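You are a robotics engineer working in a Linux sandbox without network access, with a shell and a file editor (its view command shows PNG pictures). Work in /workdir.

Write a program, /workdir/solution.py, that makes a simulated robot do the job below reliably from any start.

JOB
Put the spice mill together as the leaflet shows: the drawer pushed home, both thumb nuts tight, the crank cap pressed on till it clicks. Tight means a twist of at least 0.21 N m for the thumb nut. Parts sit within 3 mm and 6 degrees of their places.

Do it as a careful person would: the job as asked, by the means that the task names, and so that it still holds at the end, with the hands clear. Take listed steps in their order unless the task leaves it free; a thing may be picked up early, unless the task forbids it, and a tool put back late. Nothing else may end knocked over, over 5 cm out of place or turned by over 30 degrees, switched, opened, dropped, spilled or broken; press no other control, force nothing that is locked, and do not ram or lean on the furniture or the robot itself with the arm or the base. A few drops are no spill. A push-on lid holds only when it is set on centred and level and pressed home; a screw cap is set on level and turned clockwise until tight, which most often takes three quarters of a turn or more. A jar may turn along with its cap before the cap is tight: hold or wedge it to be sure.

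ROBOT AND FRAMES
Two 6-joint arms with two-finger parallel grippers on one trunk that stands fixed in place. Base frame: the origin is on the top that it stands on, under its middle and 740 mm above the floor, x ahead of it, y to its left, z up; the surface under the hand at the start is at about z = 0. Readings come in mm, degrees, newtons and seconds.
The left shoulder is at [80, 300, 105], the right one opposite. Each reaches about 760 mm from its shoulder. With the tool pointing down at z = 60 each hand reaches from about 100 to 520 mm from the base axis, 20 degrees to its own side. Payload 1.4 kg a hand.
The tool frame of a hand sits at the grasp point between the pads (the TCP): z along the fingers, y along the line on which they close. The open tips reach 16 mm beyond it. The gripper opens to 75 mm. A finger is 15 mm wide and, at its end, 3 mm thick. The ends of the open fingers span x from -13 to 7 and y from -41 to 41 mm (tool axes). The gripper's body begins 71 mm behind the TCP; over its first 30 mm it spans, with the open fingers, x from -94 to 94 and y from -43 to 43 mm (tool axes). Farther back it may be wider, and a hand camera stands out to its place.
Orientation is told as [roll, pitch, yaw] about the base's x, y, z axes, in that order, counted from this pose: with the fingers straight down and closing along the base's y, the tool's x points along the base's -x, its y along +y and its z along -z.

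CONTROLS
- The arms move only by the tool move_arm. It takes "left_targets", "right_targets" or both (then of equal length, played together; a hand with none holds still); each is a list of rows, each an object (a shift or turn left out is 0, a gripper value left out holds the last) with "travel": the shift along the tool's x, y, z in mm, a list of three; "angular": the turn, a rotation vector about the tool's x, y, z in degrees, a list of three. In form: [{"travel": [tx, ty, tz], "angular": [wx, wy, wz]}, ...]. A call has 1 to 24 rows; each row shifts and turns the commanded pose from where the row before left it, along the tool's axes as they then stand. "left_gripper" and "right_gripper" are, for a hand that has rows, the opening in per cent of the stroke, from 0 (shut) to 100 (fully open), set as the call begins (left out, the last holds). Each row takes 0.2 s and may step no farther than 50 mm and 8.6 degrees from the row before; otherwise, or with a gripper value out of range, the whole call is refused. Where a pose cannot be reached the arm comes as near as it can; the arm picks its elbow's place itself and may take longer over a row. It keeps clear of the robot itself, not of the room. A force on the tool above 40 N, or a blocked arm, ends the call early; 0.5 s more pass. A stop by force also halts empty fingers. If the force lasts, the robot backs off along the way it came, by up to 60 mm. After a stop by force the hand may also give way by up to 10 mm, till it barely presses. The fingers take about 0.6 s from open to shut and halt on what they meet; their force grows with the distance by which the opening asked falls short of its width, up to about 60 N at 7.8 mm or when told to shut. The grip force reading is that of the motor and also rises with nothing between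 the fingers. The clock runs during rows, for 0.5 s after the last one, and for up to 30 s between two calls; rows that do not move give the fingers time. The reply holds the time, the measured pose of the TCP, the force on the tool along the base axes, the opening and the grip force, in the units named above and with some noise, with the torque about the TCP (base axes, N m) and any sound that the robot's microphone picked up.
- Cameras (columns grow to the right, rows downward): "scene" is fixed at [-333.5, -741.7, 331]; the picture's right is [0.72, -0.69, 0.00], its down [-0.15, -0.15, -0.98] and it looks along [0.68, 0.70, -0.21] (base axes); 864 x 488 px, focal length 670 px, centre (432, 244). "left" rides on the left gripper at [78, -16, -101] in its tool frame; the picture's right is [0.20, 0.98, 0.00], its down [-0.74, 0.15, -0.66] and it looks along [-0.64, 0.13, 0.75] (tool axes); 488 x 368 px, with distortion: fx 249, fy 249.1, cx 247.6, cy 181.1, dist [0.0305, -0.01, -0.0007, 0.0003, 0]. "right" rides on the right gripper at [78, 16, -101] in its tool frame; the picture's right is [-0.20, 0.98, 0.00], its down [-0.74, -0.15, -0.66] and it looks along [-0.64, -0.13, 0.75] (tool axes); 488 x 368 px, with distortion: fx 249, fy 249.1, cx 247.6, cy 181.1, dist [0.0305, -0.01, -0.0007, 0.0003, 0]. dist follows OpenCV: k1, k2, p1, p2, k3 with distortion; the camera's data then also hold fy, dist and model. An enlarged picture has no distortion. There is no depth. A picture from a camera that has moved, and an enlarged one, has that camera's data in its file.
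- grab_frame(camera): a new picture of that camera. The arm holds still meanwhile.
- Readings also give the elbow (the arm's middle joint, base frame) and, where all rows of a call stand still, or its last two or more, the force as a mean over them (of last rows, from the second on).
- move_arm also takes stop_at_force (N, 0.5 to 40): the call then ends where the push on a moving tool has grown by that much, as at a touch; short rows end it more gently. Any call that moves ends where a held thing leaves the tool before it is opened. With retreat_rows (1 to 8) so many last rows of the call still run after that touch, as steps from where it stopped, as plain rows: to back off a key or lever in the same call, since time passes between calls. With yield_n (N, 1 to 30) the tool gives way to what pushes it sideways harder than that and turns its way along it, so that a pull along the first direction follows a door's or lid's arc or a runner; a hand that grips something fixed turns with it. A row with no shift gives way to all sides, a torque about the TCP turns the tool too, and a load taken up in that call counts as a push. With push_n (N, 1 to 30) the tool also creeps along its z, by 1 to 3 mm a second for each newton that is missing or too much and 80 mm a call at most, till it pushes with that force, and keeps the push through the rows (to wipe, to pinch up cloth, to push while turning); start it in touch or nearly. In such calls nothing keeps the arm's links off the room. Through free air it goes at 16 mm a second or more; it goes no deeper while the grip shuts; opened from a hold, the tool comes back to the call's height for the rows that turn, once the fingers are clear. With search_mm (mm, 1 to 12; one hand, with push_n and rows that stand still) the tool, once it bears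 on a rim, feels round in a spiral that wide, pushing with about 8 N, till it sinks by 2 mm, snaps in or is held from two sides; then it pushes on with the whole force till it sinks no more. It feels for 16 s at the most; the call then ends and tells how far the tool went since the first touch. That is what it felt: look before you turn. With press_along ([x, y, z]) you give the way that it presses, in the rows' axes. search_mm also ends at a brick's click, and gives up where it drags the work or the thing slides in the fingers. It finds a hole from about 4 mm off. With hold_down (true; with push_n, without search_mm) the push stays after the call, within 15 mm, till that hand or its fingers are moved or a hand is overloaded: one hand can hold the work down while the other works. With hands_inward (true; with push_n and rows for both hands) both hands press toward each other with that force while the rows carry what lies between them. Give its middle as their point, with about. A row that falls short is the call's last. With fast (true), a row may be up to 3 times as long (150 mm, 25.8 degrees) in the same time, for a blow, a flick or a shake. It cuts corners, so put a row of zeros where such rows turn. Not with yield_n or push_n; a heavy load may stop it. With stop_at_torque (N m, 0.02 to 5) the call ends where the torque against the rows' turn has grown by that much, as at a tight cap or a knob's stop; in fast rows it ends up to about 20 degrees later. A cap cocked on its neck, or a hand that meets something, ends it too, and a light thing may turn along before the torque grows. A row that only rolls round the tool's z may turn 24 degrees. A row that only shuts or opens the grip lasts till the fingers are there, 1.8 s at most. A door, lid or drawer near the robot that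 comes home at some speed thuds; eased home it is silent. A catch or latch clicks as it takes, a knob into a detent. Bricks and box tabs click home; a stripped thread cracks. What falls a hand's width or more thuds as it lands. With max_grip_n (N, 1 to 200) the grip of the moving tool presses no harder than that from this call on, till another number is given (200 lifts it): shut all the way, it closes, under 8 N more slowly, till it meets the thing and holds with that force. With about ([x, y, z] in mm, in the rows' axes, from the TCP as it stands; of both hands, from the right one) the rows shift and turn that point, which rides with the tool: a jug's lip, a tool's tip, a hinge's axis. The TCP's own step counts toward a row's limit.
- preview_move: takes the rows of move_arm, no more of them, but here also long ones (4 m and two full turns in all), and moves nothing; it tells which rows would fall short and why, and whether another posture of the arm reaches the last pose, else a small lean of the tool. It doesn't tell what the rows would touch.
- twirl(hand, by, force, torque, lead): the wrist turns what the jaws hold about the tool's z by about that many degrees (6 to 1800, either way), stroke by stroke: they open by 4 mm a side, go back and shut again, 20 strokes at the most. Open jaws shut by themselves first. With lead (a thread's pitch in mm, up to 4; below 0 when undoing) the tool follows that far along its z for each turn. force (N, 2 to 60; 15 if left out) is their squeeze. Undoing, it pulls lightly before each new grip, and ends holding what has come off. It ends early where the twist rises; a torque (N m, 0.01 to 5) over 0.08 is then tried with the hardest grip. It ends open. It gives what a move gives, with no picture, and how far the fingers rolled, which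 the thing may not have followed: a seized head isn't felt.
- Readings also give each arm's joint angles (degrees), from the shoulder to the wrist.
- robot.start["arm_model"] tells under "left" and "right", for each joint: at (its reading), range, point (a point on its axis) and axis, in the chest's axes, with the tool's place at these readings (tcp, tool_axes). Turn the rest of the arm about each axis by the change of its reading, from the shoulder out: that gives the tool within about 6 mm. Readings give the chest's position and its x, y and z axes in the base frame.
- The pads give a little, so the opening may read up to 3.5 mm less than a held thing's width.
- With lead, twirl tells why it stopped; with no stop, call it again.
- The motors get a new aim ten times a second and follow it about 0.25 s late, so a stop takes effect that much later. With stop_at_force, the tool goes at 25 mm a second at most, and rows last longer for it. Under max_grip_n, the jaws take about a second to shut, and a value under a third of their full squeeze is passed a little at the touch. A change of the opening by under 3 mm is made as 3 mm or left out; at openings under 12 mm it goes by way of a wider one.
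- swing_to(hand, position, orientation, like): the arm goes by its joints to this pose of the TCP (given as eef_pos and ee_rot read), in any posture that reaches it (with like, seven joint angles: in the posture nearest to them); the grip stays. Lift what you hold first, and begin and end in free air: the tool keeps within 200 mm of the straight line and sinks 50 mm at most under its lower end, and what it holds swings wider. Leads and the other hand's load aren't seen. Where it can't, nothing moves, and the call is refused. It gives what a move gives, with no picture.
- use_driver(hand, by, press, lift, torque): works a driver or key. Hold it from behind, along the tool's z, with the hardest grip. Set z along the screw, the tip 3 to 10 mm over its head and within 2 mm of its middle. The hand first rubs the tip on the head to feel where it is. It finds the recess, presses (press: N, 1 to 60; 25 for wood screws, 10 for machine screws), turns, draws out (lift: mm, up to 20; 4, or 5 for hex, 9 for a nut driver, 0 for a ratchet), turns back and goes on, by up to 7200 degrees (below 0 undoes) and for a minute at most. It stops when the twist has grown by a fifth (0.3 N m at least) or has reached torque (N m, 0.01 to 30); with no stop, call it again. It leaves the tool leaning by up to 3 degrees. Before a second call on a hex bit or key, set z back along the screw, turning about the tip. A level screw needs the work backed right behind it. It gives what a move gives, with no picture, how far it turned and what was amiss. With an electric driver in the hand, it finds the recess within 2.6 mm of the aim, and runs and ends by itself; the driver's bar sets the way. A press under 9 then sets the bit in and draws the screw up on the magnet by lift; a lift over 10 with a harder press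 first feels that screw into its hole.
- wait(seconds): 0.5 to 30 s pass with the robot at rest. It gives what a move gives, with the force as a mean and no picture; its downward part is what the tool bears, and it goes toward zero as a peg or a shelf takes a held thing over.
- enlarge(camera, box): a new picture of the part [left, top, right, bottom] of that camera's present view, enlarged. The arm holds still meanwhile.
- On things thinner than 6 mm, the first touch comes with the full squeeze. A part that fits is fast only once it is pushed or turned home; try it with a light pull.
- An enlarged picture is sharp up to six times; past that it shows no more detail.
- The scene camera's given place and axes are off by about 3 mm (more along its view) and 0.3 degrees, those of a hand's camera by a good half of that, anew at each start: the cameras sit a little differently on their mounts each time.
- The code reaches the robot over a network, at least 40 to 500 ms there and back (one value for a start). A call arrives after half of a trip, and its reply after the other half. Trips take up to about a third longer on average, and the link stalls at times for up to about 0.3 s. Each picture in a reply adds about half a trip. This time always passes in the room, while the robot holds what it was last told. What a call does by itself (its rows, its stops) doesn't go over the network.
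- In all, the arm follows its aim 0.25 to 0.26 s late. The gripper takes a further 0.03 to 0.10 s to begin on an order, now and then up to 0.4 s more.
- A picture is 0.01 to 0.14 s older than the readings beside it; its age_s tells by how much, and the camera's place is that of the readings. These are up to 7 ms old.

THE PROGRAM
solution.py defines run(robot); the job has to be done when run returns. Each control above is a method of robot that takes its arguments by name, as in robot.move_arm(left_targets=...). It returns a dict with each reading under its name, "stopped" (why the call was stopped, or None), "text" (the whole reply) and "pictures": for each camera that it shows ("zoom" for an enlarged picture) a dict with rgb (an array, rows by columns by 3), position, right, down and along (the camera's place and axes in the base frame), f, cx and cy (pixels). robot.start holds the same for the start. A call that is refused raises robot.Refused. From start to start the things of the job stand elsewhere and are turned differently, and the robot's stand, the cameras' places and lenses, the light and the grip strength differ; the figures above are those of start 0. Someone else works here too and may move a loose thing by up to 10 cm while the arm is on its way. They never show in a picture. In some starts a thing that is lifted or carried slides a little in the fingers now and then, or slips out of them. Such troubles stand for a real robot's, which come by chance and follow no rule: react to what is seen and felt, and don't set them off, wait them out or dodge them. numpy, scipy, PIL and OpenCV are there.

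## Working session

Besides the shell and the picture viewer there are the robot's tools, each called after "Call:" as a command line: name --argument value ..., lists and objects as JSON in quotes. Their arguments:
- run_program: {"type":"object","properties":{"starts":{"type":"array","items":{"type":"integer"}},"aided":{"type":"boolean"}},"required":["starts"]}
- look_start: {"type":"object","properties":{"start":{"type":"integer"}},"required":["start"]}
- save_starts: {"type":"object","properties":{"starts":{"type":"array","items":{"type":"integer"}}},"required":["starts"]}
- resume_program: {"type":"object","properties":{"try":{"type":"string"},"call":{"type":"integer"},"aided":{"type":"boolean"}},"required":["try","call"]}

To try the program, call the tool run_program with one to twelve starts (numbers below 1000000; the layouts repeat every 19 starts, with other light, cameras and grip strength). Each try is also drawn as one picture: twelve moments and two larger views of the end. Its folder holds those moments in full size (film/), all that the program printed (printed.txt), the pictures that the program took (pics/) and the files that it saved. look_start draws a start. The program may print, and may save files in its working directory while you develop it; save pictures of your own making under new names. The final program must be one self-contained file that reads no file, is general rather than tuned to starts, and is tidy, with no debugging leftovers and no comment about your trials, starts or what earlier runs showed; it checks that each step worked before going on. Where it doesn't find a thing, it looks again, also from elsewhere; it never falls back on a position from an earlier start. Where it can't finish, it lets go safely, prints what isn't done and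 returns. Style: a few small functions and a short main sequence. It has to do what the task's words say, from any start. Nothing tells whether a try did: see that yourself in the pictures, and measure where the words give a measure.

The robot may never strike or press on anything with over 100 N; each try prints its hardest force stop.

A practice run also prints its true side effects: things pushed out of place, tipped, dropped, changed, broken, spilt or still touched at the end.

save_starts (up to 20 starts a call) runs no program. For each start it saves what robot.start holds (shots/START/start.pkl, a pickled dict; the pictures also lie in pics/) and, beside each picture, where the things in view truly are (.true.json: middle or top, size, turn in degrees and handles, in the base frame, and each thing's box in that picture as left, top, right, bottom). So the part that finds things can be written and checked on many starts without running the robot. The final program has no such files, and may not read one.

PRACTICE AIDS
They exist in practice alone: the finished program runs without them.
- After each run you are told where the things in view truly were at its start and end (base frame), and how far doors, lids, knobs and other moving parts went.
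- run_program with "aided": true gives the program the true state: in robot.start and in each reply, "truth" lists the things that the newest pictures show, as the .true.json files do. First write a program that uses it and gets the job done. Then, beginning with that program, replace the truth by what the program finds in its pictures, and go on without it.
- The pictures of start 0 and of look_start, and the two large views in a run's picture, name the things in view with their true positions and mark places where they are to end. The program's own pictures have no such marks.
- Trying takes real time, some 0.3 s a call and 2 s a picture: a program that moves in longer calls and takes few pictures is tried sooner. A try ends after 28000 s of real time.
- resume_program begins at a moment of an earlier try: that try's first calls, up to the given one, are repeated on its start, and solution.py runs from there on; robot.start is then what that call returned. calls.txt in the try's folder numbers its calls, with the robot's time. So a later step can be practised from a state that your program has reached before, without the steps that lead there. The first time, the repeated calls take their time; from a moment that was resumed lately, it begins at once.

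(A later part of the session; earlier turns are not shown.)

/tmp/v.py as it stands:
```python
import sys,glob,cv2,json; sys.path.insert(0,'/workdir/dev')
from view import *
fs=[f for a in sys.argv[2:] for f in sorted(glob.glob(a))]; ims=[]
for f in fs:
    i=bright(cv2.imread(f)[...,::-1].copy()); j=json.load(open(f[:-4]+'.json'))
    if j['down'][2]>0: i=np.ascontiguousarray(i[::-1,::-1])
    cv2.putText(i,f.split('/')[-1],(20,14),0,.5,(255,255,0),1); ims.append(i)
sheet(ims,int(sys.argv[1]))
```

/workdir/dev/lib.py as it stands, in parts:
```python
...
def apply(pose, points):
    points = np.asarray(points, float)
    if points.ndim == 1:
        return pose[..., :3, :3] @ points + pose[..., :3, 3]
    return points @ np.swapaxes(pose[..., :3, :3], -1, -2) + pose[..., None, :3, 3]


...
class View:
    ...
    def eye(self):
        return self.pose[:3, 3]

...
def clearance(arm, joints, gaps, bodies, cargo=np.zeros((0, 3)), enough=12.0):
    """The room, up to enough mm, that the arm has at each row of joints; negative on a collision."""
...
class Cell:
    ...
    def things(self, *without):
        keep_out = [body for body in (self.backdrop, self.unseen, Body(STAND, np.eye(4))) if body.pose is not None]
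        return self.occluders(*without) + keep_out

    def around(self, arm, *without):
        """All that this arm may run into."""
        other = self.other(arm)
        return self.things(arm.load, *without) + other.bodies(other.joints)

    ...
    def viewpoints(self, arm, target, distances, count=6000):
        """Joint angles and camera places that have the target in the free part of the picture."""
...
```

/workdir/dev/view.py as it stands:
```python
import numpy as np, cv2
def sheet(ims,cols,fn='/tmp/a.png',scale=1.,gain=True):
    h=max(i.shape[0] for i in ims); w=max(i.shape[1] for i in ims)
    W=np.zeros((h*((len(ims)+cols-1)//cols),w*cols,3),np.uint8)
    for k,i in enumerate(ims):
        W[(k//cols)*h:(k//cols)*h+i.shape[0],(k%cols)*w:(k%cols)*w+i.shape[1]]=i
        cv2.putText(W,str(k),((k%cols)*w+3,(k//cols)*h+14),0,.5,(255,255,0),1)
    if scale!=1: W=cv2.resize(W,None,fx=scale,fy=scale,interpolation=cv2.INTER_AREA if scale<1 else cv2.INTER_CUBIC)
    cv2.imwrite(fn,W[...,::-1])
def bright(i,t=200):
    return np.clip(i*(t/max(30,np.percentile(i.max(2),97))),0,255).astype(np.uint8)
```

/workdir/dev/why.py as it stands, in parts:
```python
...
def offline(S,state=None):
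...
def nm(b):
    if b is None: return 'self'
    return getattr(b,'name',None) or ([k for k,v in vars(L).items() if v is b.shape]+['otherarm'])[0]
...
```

Call:
run_program --starts '[8,9,11,12,13,15,17,18]' --aided true

```text
start 8: the program crashed; ended at 30 s after 13 calls; force stops 0; side effects: none; picture: runs/032_start8/film.png
truly, at the start (base frame, mm): spice drawer middle [257.0, 170.0, 35.0], turned -79.0 degrees; brass bush middle [210.0, -37.0, 9.0], turned 72.0 degrees; burr shaft middle [507.0, 0.0, 78.0], turned -19.0 degrees; ring burr middle [483.0, 241.0, 28.0], turned -158.0 degrees; copper hopper middle [377.0, 167.0, 36.0], turned 94.0 degrees; black pillar middle [473.0, -510.0, 48.0], turned -90.0 degrees; black pillar middle [473.0, -570.0, 48.0], turned -90.0 degrees; bridge bar middle [273.0, -460.0, 24.0], turned -90.0 degrees; white spacer middle [420.0, -580.0, 19.0], turned 27.0 degrees; red grind ring middle [166.0, -594.0, 5.0], turned -82.0 degrees; mill crank middle [408.0, -450.0, 41.0], turned -90.0 degrees; thumb nut middle [350.0, -409.0, 19.0], turned 67.0 degrees; thumb nut middle [339.0, -501.0, 19.0], turned 138.0 degrees; red crank cap middle [508.0, -562.0, 21.0], turned -64.0 degrees; cream burr board middle [373.0, 110.0, 14.0], turned -90.0 degrees; cream parts board middle [373.0, -490.0, 13.0], turned -90.0 degrees
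truly, at the end (base frame, mm): spice drawer middle [257.0, 170.0, 35.0], turned -79.0 degrees; brass bush middle [210.0, -37.0, 9.0], turned 72.0 degrees; burr shaft middle [507.0, 0.0, 78.0], turned -19.0 degrees; ring burr middle [483.0, 241.0, 28.0], turned -158.0 degrees; copper hopper middle [377.0, 167.0, 36.0], turned 94.0 degrees; black pillar middle [473.0, -510.0, 48.0], turned -90.0 degrees; black pillar middle [473.0, -570.0, 48.0], turned -90.0 degrees; bridge bar middle [273.0, -460.0, 24.0], turned -90.0 degrees; white spacer middle [420.0, -580.0, 19.0], turned 27.0 degrees; red grind ring middle [166.0, -594.0, 5.0], turned -82.0 degrees; mill crank middle [408.0, -450.0, 41.0], turned -90.0 degrees; thumb nut middle [350.0, -409.0, 19.0], turned 67.0 degrees; thumb nut middle [339.0, -501.0, 19.0], turned 138.0 degrees; red crank cap middle [508.0, -562.0, 21.0], turned -64.0 degrees; cream burr board middle [373.0, 110.0, 14.0], turned -90.0 degrees; cream parts board middle [373.0, -490.0, 13.0], turned -90.0 degrees
Traceback (most recent call last):
  File "solution.py", line 1191, in run
    cell=Cell(H.robot); prepare(cell); H.save(cell,'0'); shots=[]
                        ~~~~~~~^^^^^^
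  File "solution.py", line 927, in prepare
    calibrate(cell, arm)
    ~~~~~~~~~^^^^^^^^^^^
  File "solution.py", line 897, in calibrate
    cell.look_from(arm, middle, (230, 330) if known else (290, 380), novelty, spare=12 if known else 25)
    ~~~~~~~~~~~~~~^^^^^^^^^^^^^^^^^^^^^^^^^^^^^^^^^^^^^^^^^^^^^^^^^^^^^^^^^^^^^^^^^^^^^^^^^^^^^^^^^^^^^^
  File "solution.py", line 826, in look_from
    raise Trouble(f"the {arm.name} arm finds no place to look from")
<run_path>.Trouble: the left arm finds no place to look from

start 9: the program ran to its end; ended at 146 s after 89 calls; force stops 0; side effects: none; picture: runs/032_start9/film.png
truly, at the start (base frame, mm): spice drawer middle [319.0, 158.0, 35.0], turned 57.0 degrees; brass bush middle [250.0, -14.0, 21.0], turned 149.0 degrees; burr shaft middle [473.0, -1.0, 78.0], turned -140.0 degrees; ring burr middle [467.0, 151.0, 31.0], turned -89.0 degrees; copper hopper middle [389.0, 3.0, 36.0], turned 82.0 degrees; black pillar middle [473.0, -510.0, 48.0], turned -90.0 degrees; black pillar middle [473.0, -570.0, 48.0], turned -90.0 degrees; bridge bar middle [273.0, -460.0, 24.0], turned -90.0 degrees; white spacer middle [512.0, -648.0, 7.0], turned -104.0 degrees; red grind ring middle [207.0, -639.0, 5.0], turned -2.0 degrees; mill crank middle [408.0, -450.0, 41.0], turned -90.0 degrees; thumb nut middle [462.0, -359.0, 10.0], turned -102.0 degrees; thumb nut middle [353.0, -566.0, 19.0], turned 172.0 degrees; red crank cap middle [506.0, -545.0, 21.0], turned -72.0 degrees; cream burr board middle [377.0, 105.0, 14.0], turned -89.0 degrees; cream parts board middle [373.0, -490.0, 13.0], turned -90.0 degrees
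truly, at the end (base frame, mm): spice drawer middle [319.0, 158.0, 35.0], turned 57.0 degrees; burr shaft middle [473.0, -1.0, 78.0], turned -140.0 degrees; ring burr middle [467.0, 151.0, 31.0], turned -89.0 degrees; copper hopper middle [389.0, 3.0, 36.0], turned 82.0 degrees; black pillar middle [473.0, -510.0, 48.0], turned -90.0 degrees; black pillar middle [473.0, -570.0, 48.0], turned -90.0 degrees; bridge bar middle [273.0, -460.0, 24.0], turned -90.0 degrees; white spacer middle [512.0, -648.0, 7.0], turned -104.0 degrees; red grind ring middle [207.0, -639.0, 5.0], turned -2.0 degrees; mill crank middle [408.0, -450.0, 41.0], turned -90.0 degrees; thumb nut middle [353.0, -566.0, 19.0], turned 172.0 degrees; cream parts board middle [373.0, -490.0, 13.0], turned -90.0 degrees; mill body middle [371.0, -190.0, 87.0], turned -90.0 degrees; green staff t-shirt middle [635.0, -564.0, 46.0], its own corners (two of the hem, then the upper outer ends) [[536.0, -521.0, 2.0], [568.0, -540.0, 2.0], [537.0, -603.0, 31.0], [539.0, -590.0, 4.0]], the middle of its top edge [693.0, -585.0, 78.0], 12% lying open; mill leaflet middle [643.0, -182.0, 133.0], turned -89.0 degrees; cream burr board middle [377.0, 105.0, 14.0], turned -89.0 degrees
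18 12

start 11: the program ran to its end; ended at 181 s after 83 calls; force stops 0; side effects: none; picture: runs/032_start11/film.png
truly, at the start (base frame, mm): spice drawer middle [327.0, 431.0, 35.0], turned 142.0 degrees; brass bush middle [197.0, 317.0, 9.0], turned -126.0 degrees; burr shaft middle [507.0, 201.0, 16.0], turned -156.0 degrees; ring burr middle [491.0, 432.0, 31.0], turned 73.0 degrees; copper hopper middle [373.0, 300.0, 36.0], turned -90.0 degrees; black pillar middle [473.0, -260.0, 48.0], turned -90.0 degrees; black pillar middle [473.0, -320.0, 48.0], turned -90.0 degrees; bridge bar middle [273.0, -210.0, 24.0], turned -90.0 degrees; white spacer middle [505.0, -243.0, 19.0], turned 64.0 degrees; red grind ring middle [175.0, -237.0, 5.0], turned 143.0 degrees; mill crank middle [408.0, -200.0, 41.0], turned -90.0 degrees; thumb nut middle [307.0, -121.0, 19.0], turned 165.0 degrees; thumb nut middle [477.0, -88.0, 7.0], turned 110.0 degrees; red crank cap middle [508.0, -174.0, 21.0], turned 162.0 degrees; cream parts board middle [373.0, -240.0, 13.0], turned -90.0 degrees; cream burr board middle [373.0, 360.0, 14.0], turned -90.0 degrees
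truly, at the end (base frame, mm): spice drawer middle [327.0, 431.0, 35.0], turned 142.0 degrees; brass bush middle [197.0, 317.0, 9.0], turned -126.0 degrees; burr shaft middle [507.0, 201.0, 16.0], turned -156.0 degrees; ring burr middle [491.0, 432.0, 31.0], turned 73.0 degrees; copper hopper middle [373.0, 300.0, 36.0], turned -90.0 degrees; black pillar middle [473.0, -260.0, 48.0], turned -90.0 degrees; black pillar middle [473.0, -320.0, 48.0], turned -90.0 degrees; bridge bar middle [273.0, -210.0, 24.0], turned -90.0 degrees; white spacer middle [505.0, -243.0, 19.0], turned 64.0 degrees; red grind ring middle [175.0, -237.0, 5.0], turned 143.0 degrees; mill crank middle [408.0, -200.0, 41.0], turned -90.0 degrees; thumb nut middle [307.0, -121.0, 19.0], turned 165.0 degrees; thumb nut middle [477.0, -88.0, 7.0], turned 110.0 degrees; red crank cap middle [508.0, -174.0, 21.0], turned 162.0 degrees; cream parts board middle [373.0, -240.0, 13.0], turned -90.0 degrees; cream burr board middle [373.0, 360.0, 14.0], turned -90.0 degrees
18 12

start 12: the program ran to its end; ended at 144 s after 82 calls; force stops 0; side effects: none; picture: runs/032_start12/film.png
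truly, at the start (base frame, mm): spice drawer middle [319.0, 426.0, 35.0], turned 172.0 degrees; brass bush middle [218.0, 328.0, 9.0], turned -143.0 degrees; burr shaft middle [402.0, 254.0, 78.0], turned 39.0 degrees; ring burr middle [495.0, 491.0, 28.0], turned 18.0 degrees; copper hopper middle [418.0, 361.0, 36.0], turned 126.0 degrees; black pillar middle [478.0, -240.0, 48.0], turned -87.0 degrees; black pillar middle [481.0, -300.0, 48.0], turned -87.0 degrees; bridge bar middle [275.0, -199.0, 24.0], turned -87.0 degrees; white spacer middle [471.0, -172.0, 19.0], turned -118.0 degrees; red grind ring middle [231.0, -296.0, 14.0], turned -133.0 degrees; mill crank middle [410.0, -183.0, 41.0], turned -87.0 degrees; thumb nut middle [348.0, -302.0, 19.0], turned -2.0 degrees; thumb nut middle [318.0, -358.0, 10.0], turned -21.0 degrees; red crank cap middle [467.0, -135.0, 21.0], turned -163.0 degrees; cream parts board middle [377.0, -224.0, 13.0], turned -87.0 degrees; cream burr board middle [379.0, 361.0, 14.0], turned -92.0 degrees
truly, at the end (base frame, mm): spice drawer middle [319.0, 426.0, 35.0], turned 172.0 degrees; brass bush middle [218.0, 328.0, 9.0], turned -143.0 degrees; burr shaft middle [402.0, 254.0, 78.0], turned 39.0 degrees; ring burr middle [495.0, 491.0, 28.0], turned 18.0 degrees; copper hopper middle [418.0, 361.0, 36.0], turned 126.0 degrees; black pillar middle [478.0, -240.0, 48.0], turned -87.0 degrees; black pillar middle [481.0, -300.0, 48.0], turned -87.0 degrees; bridge bar middle [275.0, -199.0, 24.0], turned -87.0 degrees; white spacer middle [471.0, -172.0, 19.0], turned -118.0 degrees; red grind ring middle [231.0, -296.0, 14.0], turned -133.0 degrees; mill crank middle [410.0, -183.0, 41.0], turned -87.0 degrees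; thumb nut middle [348.0, -302.0, 19.0], turned -2.0 degrees; thumb nut middle [318.0, -358.0, 10.0], turned -21.0 degrees; red crank cap middle [467.0, -135.0, 21.0], turned -163.0 degrees; cream parts board middle [377.0, -224.0, 13.0], turned -87.0 degrees; cream burr board middle [379.0, 361.0, 14.0], turned -92.0 degrees
18 12

start 13: the program crashed; ended at 47 s after 24 calls; force stops 0; side effects: none; picture: runs/032_start13/film.png
truly, at the start (base frame, mm): spice drawer middle [346.0, 276.0, 35.0], turned 24.0 degrees; brass bush middle [185.0, 105.0, 9.0], turned 81.0 degrees; burr shaft middle [434.0, 98.0, 78.0], turned -137.0 degrees; ring burr middle [499.0, 225.0, 31.0], turned 95.0 degrees; black pillar middle [481.0, -434.0, 48.0], turned -91.0 degrees; black pillar middle [480.0, -494.0, 48.0], turned -91.0 degrees; bridge bar middle [281.0, -381.0, 24.0], turned -91.0 degrees; white spacer middle [400.0, -488.0, 19.0], turned -96.0 degrees; red grind ring middle [166.0, -467.0, 5.0], turned 37.0 degrees; mill crank middle [417.0, -373.0, 41.0], turned -91.0 degrees; thumb nut middle [340.0, -497.0, 19.0], turned 25.0 degrees; thumb nut middle [337.0, -419.0, 19.0], turned 155.0 degrees; red crank cap middle [362.0, -276.0, 10.0], turned -178.0 degrees; cream burr board middle [373.0, 210.0, 14.0], turned -90.0 degrees; cream parts board middle [381.0, -412.0, 13.0], turned -91.0 degrees; checked tea towel middle [662.0, 307.0, 19.0], its own corners [[662.0, 178.0, 2.0], [709.0, 263.0, 1.0], [575.0, 417.0, 10.0], [642.0, 344.0, 37.0]], 21% lying open
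truly, at the end (base frame, mm): spice drawer middle [346.0, 276.0, 35.0], turned 24.0 degrees; brass bush middle [185.0, 105.0, 9.0], turned 81.0 degrees; burr shaft middle [434.0, 98.0, 78.0], turned -137.0 degrees; ring burr middle [499.0, 225.0, 31.0], turned 95.0 degrees; copper hopper middle [316.0, 116.0, 36.0], turned -14.0 degrees; black pillar middle [481.0, -434.0, 48.0], turned -91.0 degrees; black pillar middle [480.0, -494.0, 48.0], turned -91.0 degrees; bridge bar middle [281.0, -381.0, 24.0], turned -91.0 degrees; white spacer middle [400.0, -488.0, 19.0], turned -96.0 degrees; mill crank middle [417.0, -373.0, 41.0], turned -91.0 degrees; thumb nut middle [337.0, -419.0, 19.0], turned 155.0 degrees; red crank cap middle [362.0, -276.0, 10.0], turned -178.0 degrees; mill body middle [371.0, -90.0, 87.0], turned -90.0 degrees; mill leaflet middle [649.0, -61.0, 133.0], turned -91.0 degrees; cream parts board middle [381.0, -412.0, 13.0], turned -91.0 degrees; cream burr board middle [373.0, 210.0, 14.0], turned -90.0 degrees
Traceback (most recent call last):
  File "solution.py", line 1191, in run
    cell=Cell(H.robot); prepare(cell); H.save(cell,'0'); shots=[]
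                        ~~~~~~~^^^^^^
  File "solution.py", line 927, in prepare
    calibrate(cell, arm)
    ~~~~~~~~~^^^^^^^^^^^
  File "solution.py", line 897, in calibrate
    cell.look_from(arm, middle, (230, 330) if known else (290, 380), novelty, spare=12 if known else 25)
    ~~~~~~~~~~~~~~^^^^^^^^^^^^^^^^^^^^^^^^^^^^^^^^^^^^^^^^^^^^^^^^^^^^^^^^^^^^^^^^^^^^^^^^^^^^^^^^^^^^^^
  File "solution.py", line 825, in look_from
    return arm.glide(*route)
           ~~~~~~~~~^^^^^^^^
  File "solution.py", line 578, in glide
    self.play(path[1:], free=not self.adrift)
    ~~~~~~~~~^^^^^^^^^^^^^^^^^^^^^^^^^^^^^^^^
  File "/workdir/dev/h.py", line 10, in logged
    d=np.sign(np.diff([a.joints,*path],axis=0)[-1].round(1)); play(a,path,*x,**k)
                                                              ~~~~^^^^^^^^^^^^^^^
  File "solution.py", line 564, in play
    self.send([*np.linspace(self.aim, aims[0], int(abs(aims[0] - self.aim).max() / 3) + 3)[1:-1], *aims],
    ~~~~~~~~~^^^^^^^^^^^^^^^^^^^^^^^^^^^^^^^^^^^^^^^^^^^^^^^^^^^^^^^^^^^^^^^^^^^^^^^^^^^^^^^^^^^^^^^^^^^^
  File "solution.py", line 545, in send
    reply = self.robot.move_arm(**orders, **options)
  File "/workdir/dev/dbg.py", line 36, in g
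    r=f(**k); s.calls+=1; s.take(r); s.texts.write(f'{s.calls} {n} '+str({a:b for a,b in k.items() if 'targets' not in a})+' '+r['text'].replace('\n',' | ')+'\n'); s.texts.flush(); return r
Refused: row 10 steps farther than a row can; nothing moved

start 15: the program ran to its end; ended at 174 s after 98 calls; force stops 0; side effects: none; picture: runs/032_start15/film.png
truly, at the start (base frame, mm): spice drawer middle [349.0, 449.0, 35.0], turned -117.0 degrees; brass bush middle [246.0, 278.0, 11.0], turned -178.0 degrees; burr shaft middle [507.0, 353.0, 78.0], turned -162.0 degrees; ring burr middle [510.0, 442.0, 31.0], turned 10.0 degrees; copper hopper middle [418.0, 272.0, 32.0], turned -20.0 degrees; black pillar middle [473.0, -210.0, 48.0], turned -90.0 degrees; black pillar middle [473.0, -270.0, 48.0], turned -90.0 degrees; bridge bar middle [273.0, -160.0, 24.0], turned -90.0 degrees; white spacer middle [330.0, -304.0, 19.0], turned 75.0 degrees; red grind ring middle [194.0, -119.0, 5.0], turned 145.0 degrees; mill crank middle [408.0, -150.0, 41.0], turned -90.0 degrees; thumb nut middle [318.0, -189.0, 19.0], turned 64.0 degrees; red crank cap middle [443.0, -213.0, 21.0], turned -91.0 degrees; cream parts board middle [373.0, -190.0, 13.0], turned -90.0 degrees; cream burr board middle [381.0, 409.0, 14.0], turned -92.0 degrees; mill body middle [371.0, 110.0, 87.0], turned -90.0 degrees
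truly, at the end (base frame, mm): spice drawer middle [349.0, 449.0, 35.0], turned -117.0 degrees; brass bush middle [246.0, 278.0, 11.0], turned -178.0 degrees; burr shaft middle [507.0, 353.0, 78.0], turned -162.0 degrees; ring burr middle [510.0, 442.0, 31.0], turned 10.0 degrees; copper hopper middle [418.0, 272.0, 32.0], turned -20.0 degrees; black pillar middle [473.0, -210.0, 48.0], turned -90.0 degrees; black pillar middle [473.0, -270.0, 48.0], turned -90.0 degrees; bridge bar middle [273.0, -160.0, 24.0], turned -90.0 degrees; white spacer middle [330.0, -304.0, 19.0], turned 75.0 degrees; red grind ring middle [194.0, -119.0, 5.0], turned 145.0 degrees; mill crank middle [408.0, -150.0, 41.0], turned -90.0 degrees; thumb nut middle [318.0, -189.0, 19.0], turned 64.0 degrees; red crank cap middle [443.0, -213.0, 21.0], turned -91.0 degrees; cream parts board middle [373.0, -190.0, 13.0], turned -90.0 degrees; mill body middle [371.0, 110.0, 87.0], turned -90.0 degrees; cream burr board middle [381.0, 409.0, 14.0], turned -92.0 degrees
18 12

start 17: the program ran to its end; ended at 143 s after 83 calls; force stops 0; side effects: none; picture: runs/032_start17/film.png
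truly, at the start (base frame, mm): spice drawer middle [315.0, 380.0, 35.0], turned -119.0 degrees; brass bush middle [205.0, 239.0, 9.0], turned 84.0 degrees; burr shaft middle [359.0, 125.0, 42.0], turned -177.0 degrees; ring burr middle [460.0, 290.0, 31.0], turned 160.0 degrees; copper hopper middle [484.0, 196.0, 36.0], turned 153.0 degrees; black pillar middle [473.0, -310.0, 48.0], turned -90.0 degrees; black pillar middle [473.0, -370.0, 48.0], turned -90.0 degrees; bridge bar middle [273.0, -260.0, 24.0], turned -90.0 degrees; white spacer middle [418.0, -341.0, 19.0], turned -173.0 degrees; red grind ring middle [168.0, -425.0, 5.0], turned 132.0 degrees; mill crank middle [408.0, -250.0, 41.0], turned -90.0 degrees; thumb nut middle [340.0, -176.0, 19.0], turned -158.0 degrees; thumb nut middle [452.0, -182.0, 19.0], turned -19.0 degrees; red crank cap middle [371.0, -248.0, 21.0], turned 175.0 degrees; cream burr board middle [378.0, 307.0, 14.0], turned -92.0 degrees; cream parts board middle [373.0, -290.0, 13.0], turned -90.0 degrees
truly, at the end (base frame, mm): spice drawer middle [315.0, 380.0, 35.0], turned -119.0 degrees; brass bush middle [205.0, 239.0, 9.0], turned 84.0 degrees; ring burr middle [460.0, 290.0, 31.0], turned 160.0 degrees; copper hopper middle [484.0, 196.0, 36.0], turned 153.0 degrees; black pillar middle [473.0, -310.0, 48.0], turned -90.0 degrees; black pillar middle [473.0, -370.0, 48.0], turned -90.0 degrees; bridge bar middle [273.0, -260.0, 24.0], turned -90.0 degrees; white spacer middle [418.0, -341.0, 19.0], turned -173.0 degrees; red grind ring middle [168.0, -425.0, 5.0], turned 132.0 degrees; mill crank middle [408.0, -250.0, 41.0], turned -90.0 degrees; thumb nut middle [340.0, -176.0, 19.0], turned -158.0 degrees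; thumb nut middle [452.0, -182.0, 19.0], turned -19.0 degrees; red crank cap middle [371.0, -248.0, 21.0], turned 175.0 degrees; cream parts board middle [373.0, -290.0, 13.0], turned -90.0 degrees; cream burr board middle [378.0, 307.0, 14.0], turned -92.0 degrees; mill body middle [371.0, 10.0, 87.0], turned -90.0 degrees
18 12

start 18: the program ran to its end; ended at 141 s after 81 calls; force stops 0; side effects: none; picture: runs/032_start18/film.png
truly, at the start (base frame, mm): spice drawer middle [314.0, 477.0, 35.0], turned -91.0 degrees; brass bush middle [199.0, 323.0, 9.0], turned 73.0 degrees; burr shaft middle [386.0, 291.0, 66.0], turned -157.0 degrees; ring burr middle [488.0, 427.0, 31.0], turned 24.0 degrees; copper hopper middle [464.0, 532.0, 36.0], turned 45.0 degrees; black pillar middle [473.0, -210.0, 48.0], turned -90.0 degrees; black pillar middle [473.0, -270.0, 48.0], turned -90.0 degrees; bridge bar middle [273.0, -160.0, 24.0], turned -90.0 degrees; white spacer middle [536.0, -68.0, 7.0], turned -88.0 degrees; red grind ring middle [170.0, -112.0, 5.0], turned -175.0 degrees; mill crank middle [408.0, -150.0, 41.0], turned -90.0 degrees; thumb nut middle [409.0, -298.0, 19.0], turned 82.0 degrees; red crank cap middle [335.0, -182.0, 21.0], turned 34.0 degrees; cream parts board middle [373.0, -190.0, 13.0], turned -90.0 degrees; cream burr board middle [383.0, 416.0, 14.0], turned -91.0 degrees; mill body middle [371.0, 110.0, 87.0], turned -90.0 degrees
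truly, at the end (base frame, mm): spice drawer middle [314.0, 477.0, 35.0], turned -91.0 degrees; brass bush middle [199.0, 323.0, 9.0], turned 73.0 degrees; burr shaft middle [386.0, 291.0, 66.0], turned -157.0 degrees; ring burr middle [488.0, 427.0, 31.0], turned 24.0 degrees; copper hopper middle [464.0, 532.0, 36.0], turned 45.0 degrees; black pillar middle [473.0, -210.0, 48.0], turned -90.0 degrees; black pillar middle [473.0, -270.0, 48.0], turned -90.0 degrees; bridge bar middle [273.0, -160.0, 24.0], turned -90.0 degrees; white spacer middle [536.0, -68.0, 7.0], turned -88.0 degrees; red grind ring middle [170.0, -112.0, 5.0], turned -175.0 degrees; mill crank middle [408.0, -150.0, 41.0], turned -90.0 degrees; thumb nut middle [361.0, -87.0, 19.0], turned 1.0 degrees; thumb nut middle [409.0, -298.0, 19.0], turned 82.0 degrees; red crank cap middle [335.0, -182.0, 21.0], turned 34.0 degrees; cream parts board middle [373.0, -190.0, 13.0], turned -90.0 degrees; cream burr board middle [383.0, 416.0, 14.0], turned -91.0 degrees
18 12
```

```bash
cd /workdir && cut -c1-260 runs/032_start8/texts.txt | tail -7; cat > /tmp/q.py <<'EOF'
import sys; sys.path.insert(0,'/workdir/dev')
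from why import *
cell=offline(8); cell.unseen.pose=np.eye(4)
for b in cell.boards+cell.parts: b.pose=None
arm=cell.arms[0]; m=apply(cell.mill.pose,(-10,0,80))
for d in ((290,380),(230,330),(290,450)):
    j,e=cell.viewpoints(arm,m,d); c=clearance(arm,j,0,cell.around(arm),enough=26); print(d,len(j),(c>12).sum(),(c>25).sum())
    print({nm(b):int((clearance(arm,j,0,[b] if b else [],enough=26)<=25).sum()) for b in [None]+cell.things()})
EOF
python3 /tmp/q.py; python3 /tmp/v.py 3 $(ls runs/032_start8/pics/*.png | tail -3)
```

```text
7 move_arm {} clock: 13.9 | left_eef_pos: [346.5, 70.2, 297.2] | left_ee_rot: [-33.5, 6.6, 32.6] | left_force: [0.3, 0.1, 0.3] | left_ft_torque: [0.03, -0.02, -0.02] | left_finger_gap: 0.0 | left_finger_force: 39.9 | left_joint angles: [22.7, 9.5, 0.0, 63.0, 8
8 grab_frame {'camera': 'left'} taken
9 move_arm {} clock: 19.9 | left_eef_pos: [346.0, 69.5, 297.3] | left_ee_rot: [-33.6, 6.7, 32.5] | left_force: [-0.9, 0.1, -1.1] | left_ft_torque: [0.03, -0.03, 0.02] | left_finger_gap: 0.0 | left_finger_force: 39.8 | left_joint angles: [22.8, 9.5, 0.0, 62.9, 
10 move_arm {} clock: 21.3 | left_eef_pos: [346.0, 69.4, 297.4] | left_ee_rot: [-33.6, 6.7, 32.5] | left_force: [-1.2, 0.3, -0.6] | left_ft_torque: [-0.01, -0.01, 0.04] | left_finger_gap: 0.0 | left_finger_force: 40.0 | left_joint angles: [22.8, 9.5, 0.0, 62.9
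11 grab_frame {'camera': 'right'} taken
12 move_arm {} clock: 27.4 | left_eef_pos: [346.0, 69.3, 297.5] | left_ee_rot: [-33.6, 6.7, 32.5] | left_force: [-0.7, -0.1, -1.3] | left_ft_torque: [0.02, -0.04, 0.01] | left_finger_gap: 0.0 | left_finger_force: 40.4 | left_joint angles: [22.9, 9.6, 0.0, 62.9
13 move_arm {} clock: 29.8 | left_eef_pos: [346.0, 69.2, 297.5] | left_ee_rot: [-33.6, 6.7, 32.5] | left_force: [-0.7, 0.8, -1.0] | left_ft_torque: [0.07, -0.05, -0.02] | left_finger_gap: 0.0 | left_finger_force: 40.1 | left_joint angles: [22.9, 9.6, 0.0, 62.9
(290, 380) 591 266 207
{'self': 33, 'MILL': 33, 'BACKDROP': 44, 'UNSEEN': 381, 'STAND': 88}
(230, 330) 658 179 97
{'self': 16, 'MILL': 32, 'BACKDROP': 33, 'UNSEEN': 560, 'STAND': 43}
(290, 450) 571 289 226
{'self': 27, 'MILL': 27, 'BACKDROP': 34, 'UNSEEN': 338, 'STAND': 100}
```

View /tmp/a.png

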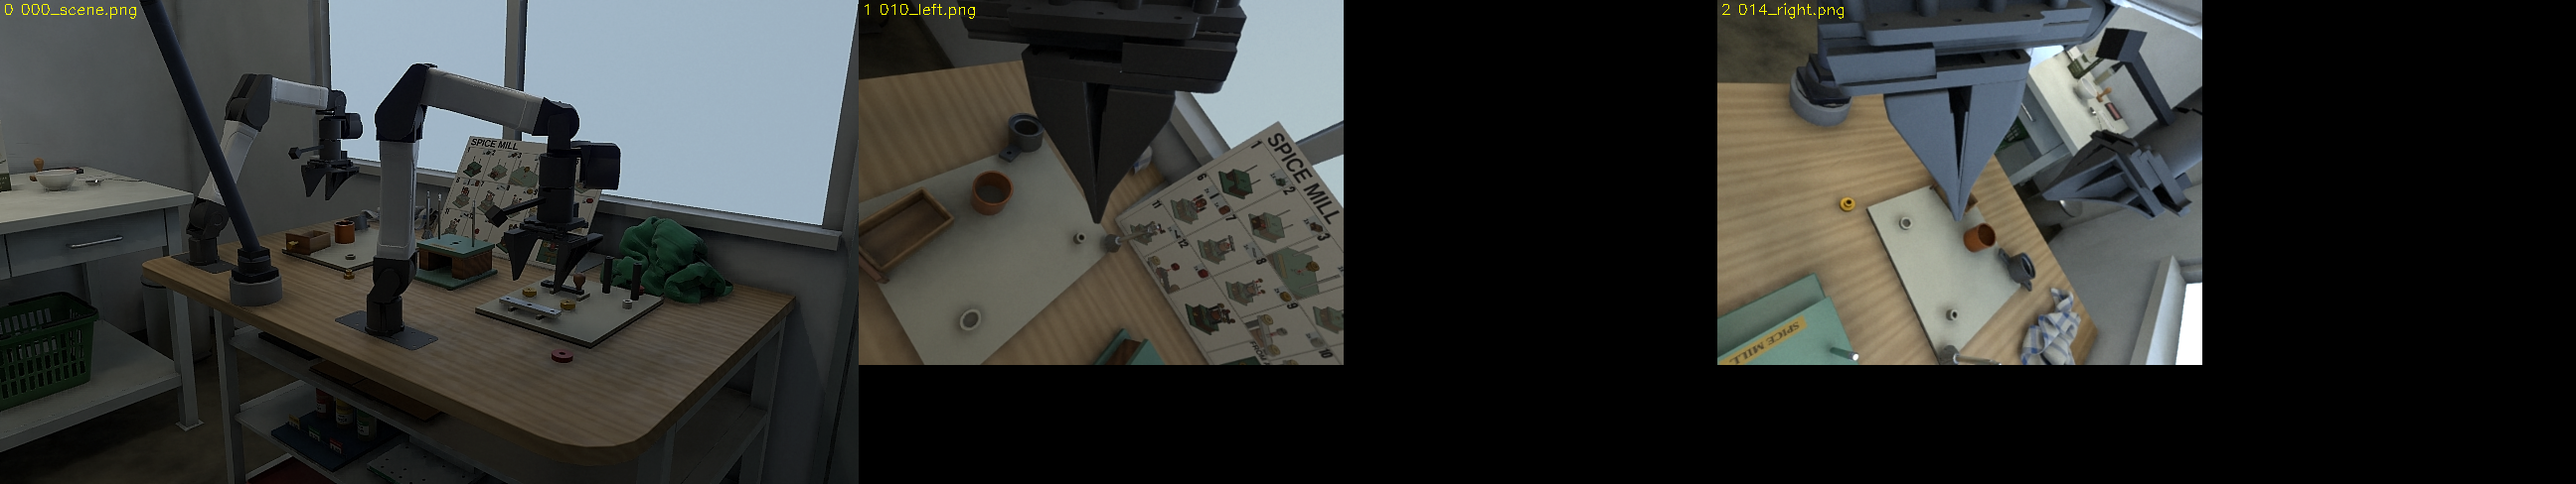

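```bash
cd /workdir; ls; ls src dev; wc -l src/*
```

```text
dev
pics
runs
shots
solution.py
src
start0
tt.py
dev:
__pycache__
armdata.pkl
armfit.py
armfit2.py
armfit3.py
basic.py
build.py
cal0.py
cat.py
dbg.py
h.py
lib.py
metro.py
metro2.py
mill0.py
millfit.pkl
show.py
t1.py
t10.py
t11.py
t12.py
t2.py
t3.py
t4.py
t5.py
t6.py
t7.py
t8.py
t9.py
truth.py
truth_0.pkl
truth_3.pkl
truth_4.pkl
view.py
vis0.py
why.py

src:
10_geometry.py
20_models.py
30_vision.py
40_arm.py
45_parts.py
50_cell.py
60_calibrate.py
70_plan.py
80_handle.py
  196 src/10_geometry.py
   65 src/20_models.py
  135 src/30_vision.py
  213 src/40_arm.py
   57 src/45_parts.py
  160 src/50_cell.py
  102 src/60_calibrate.py
   59 src/70_plan.py
  197 src/80_handle.py
 1184 total
```

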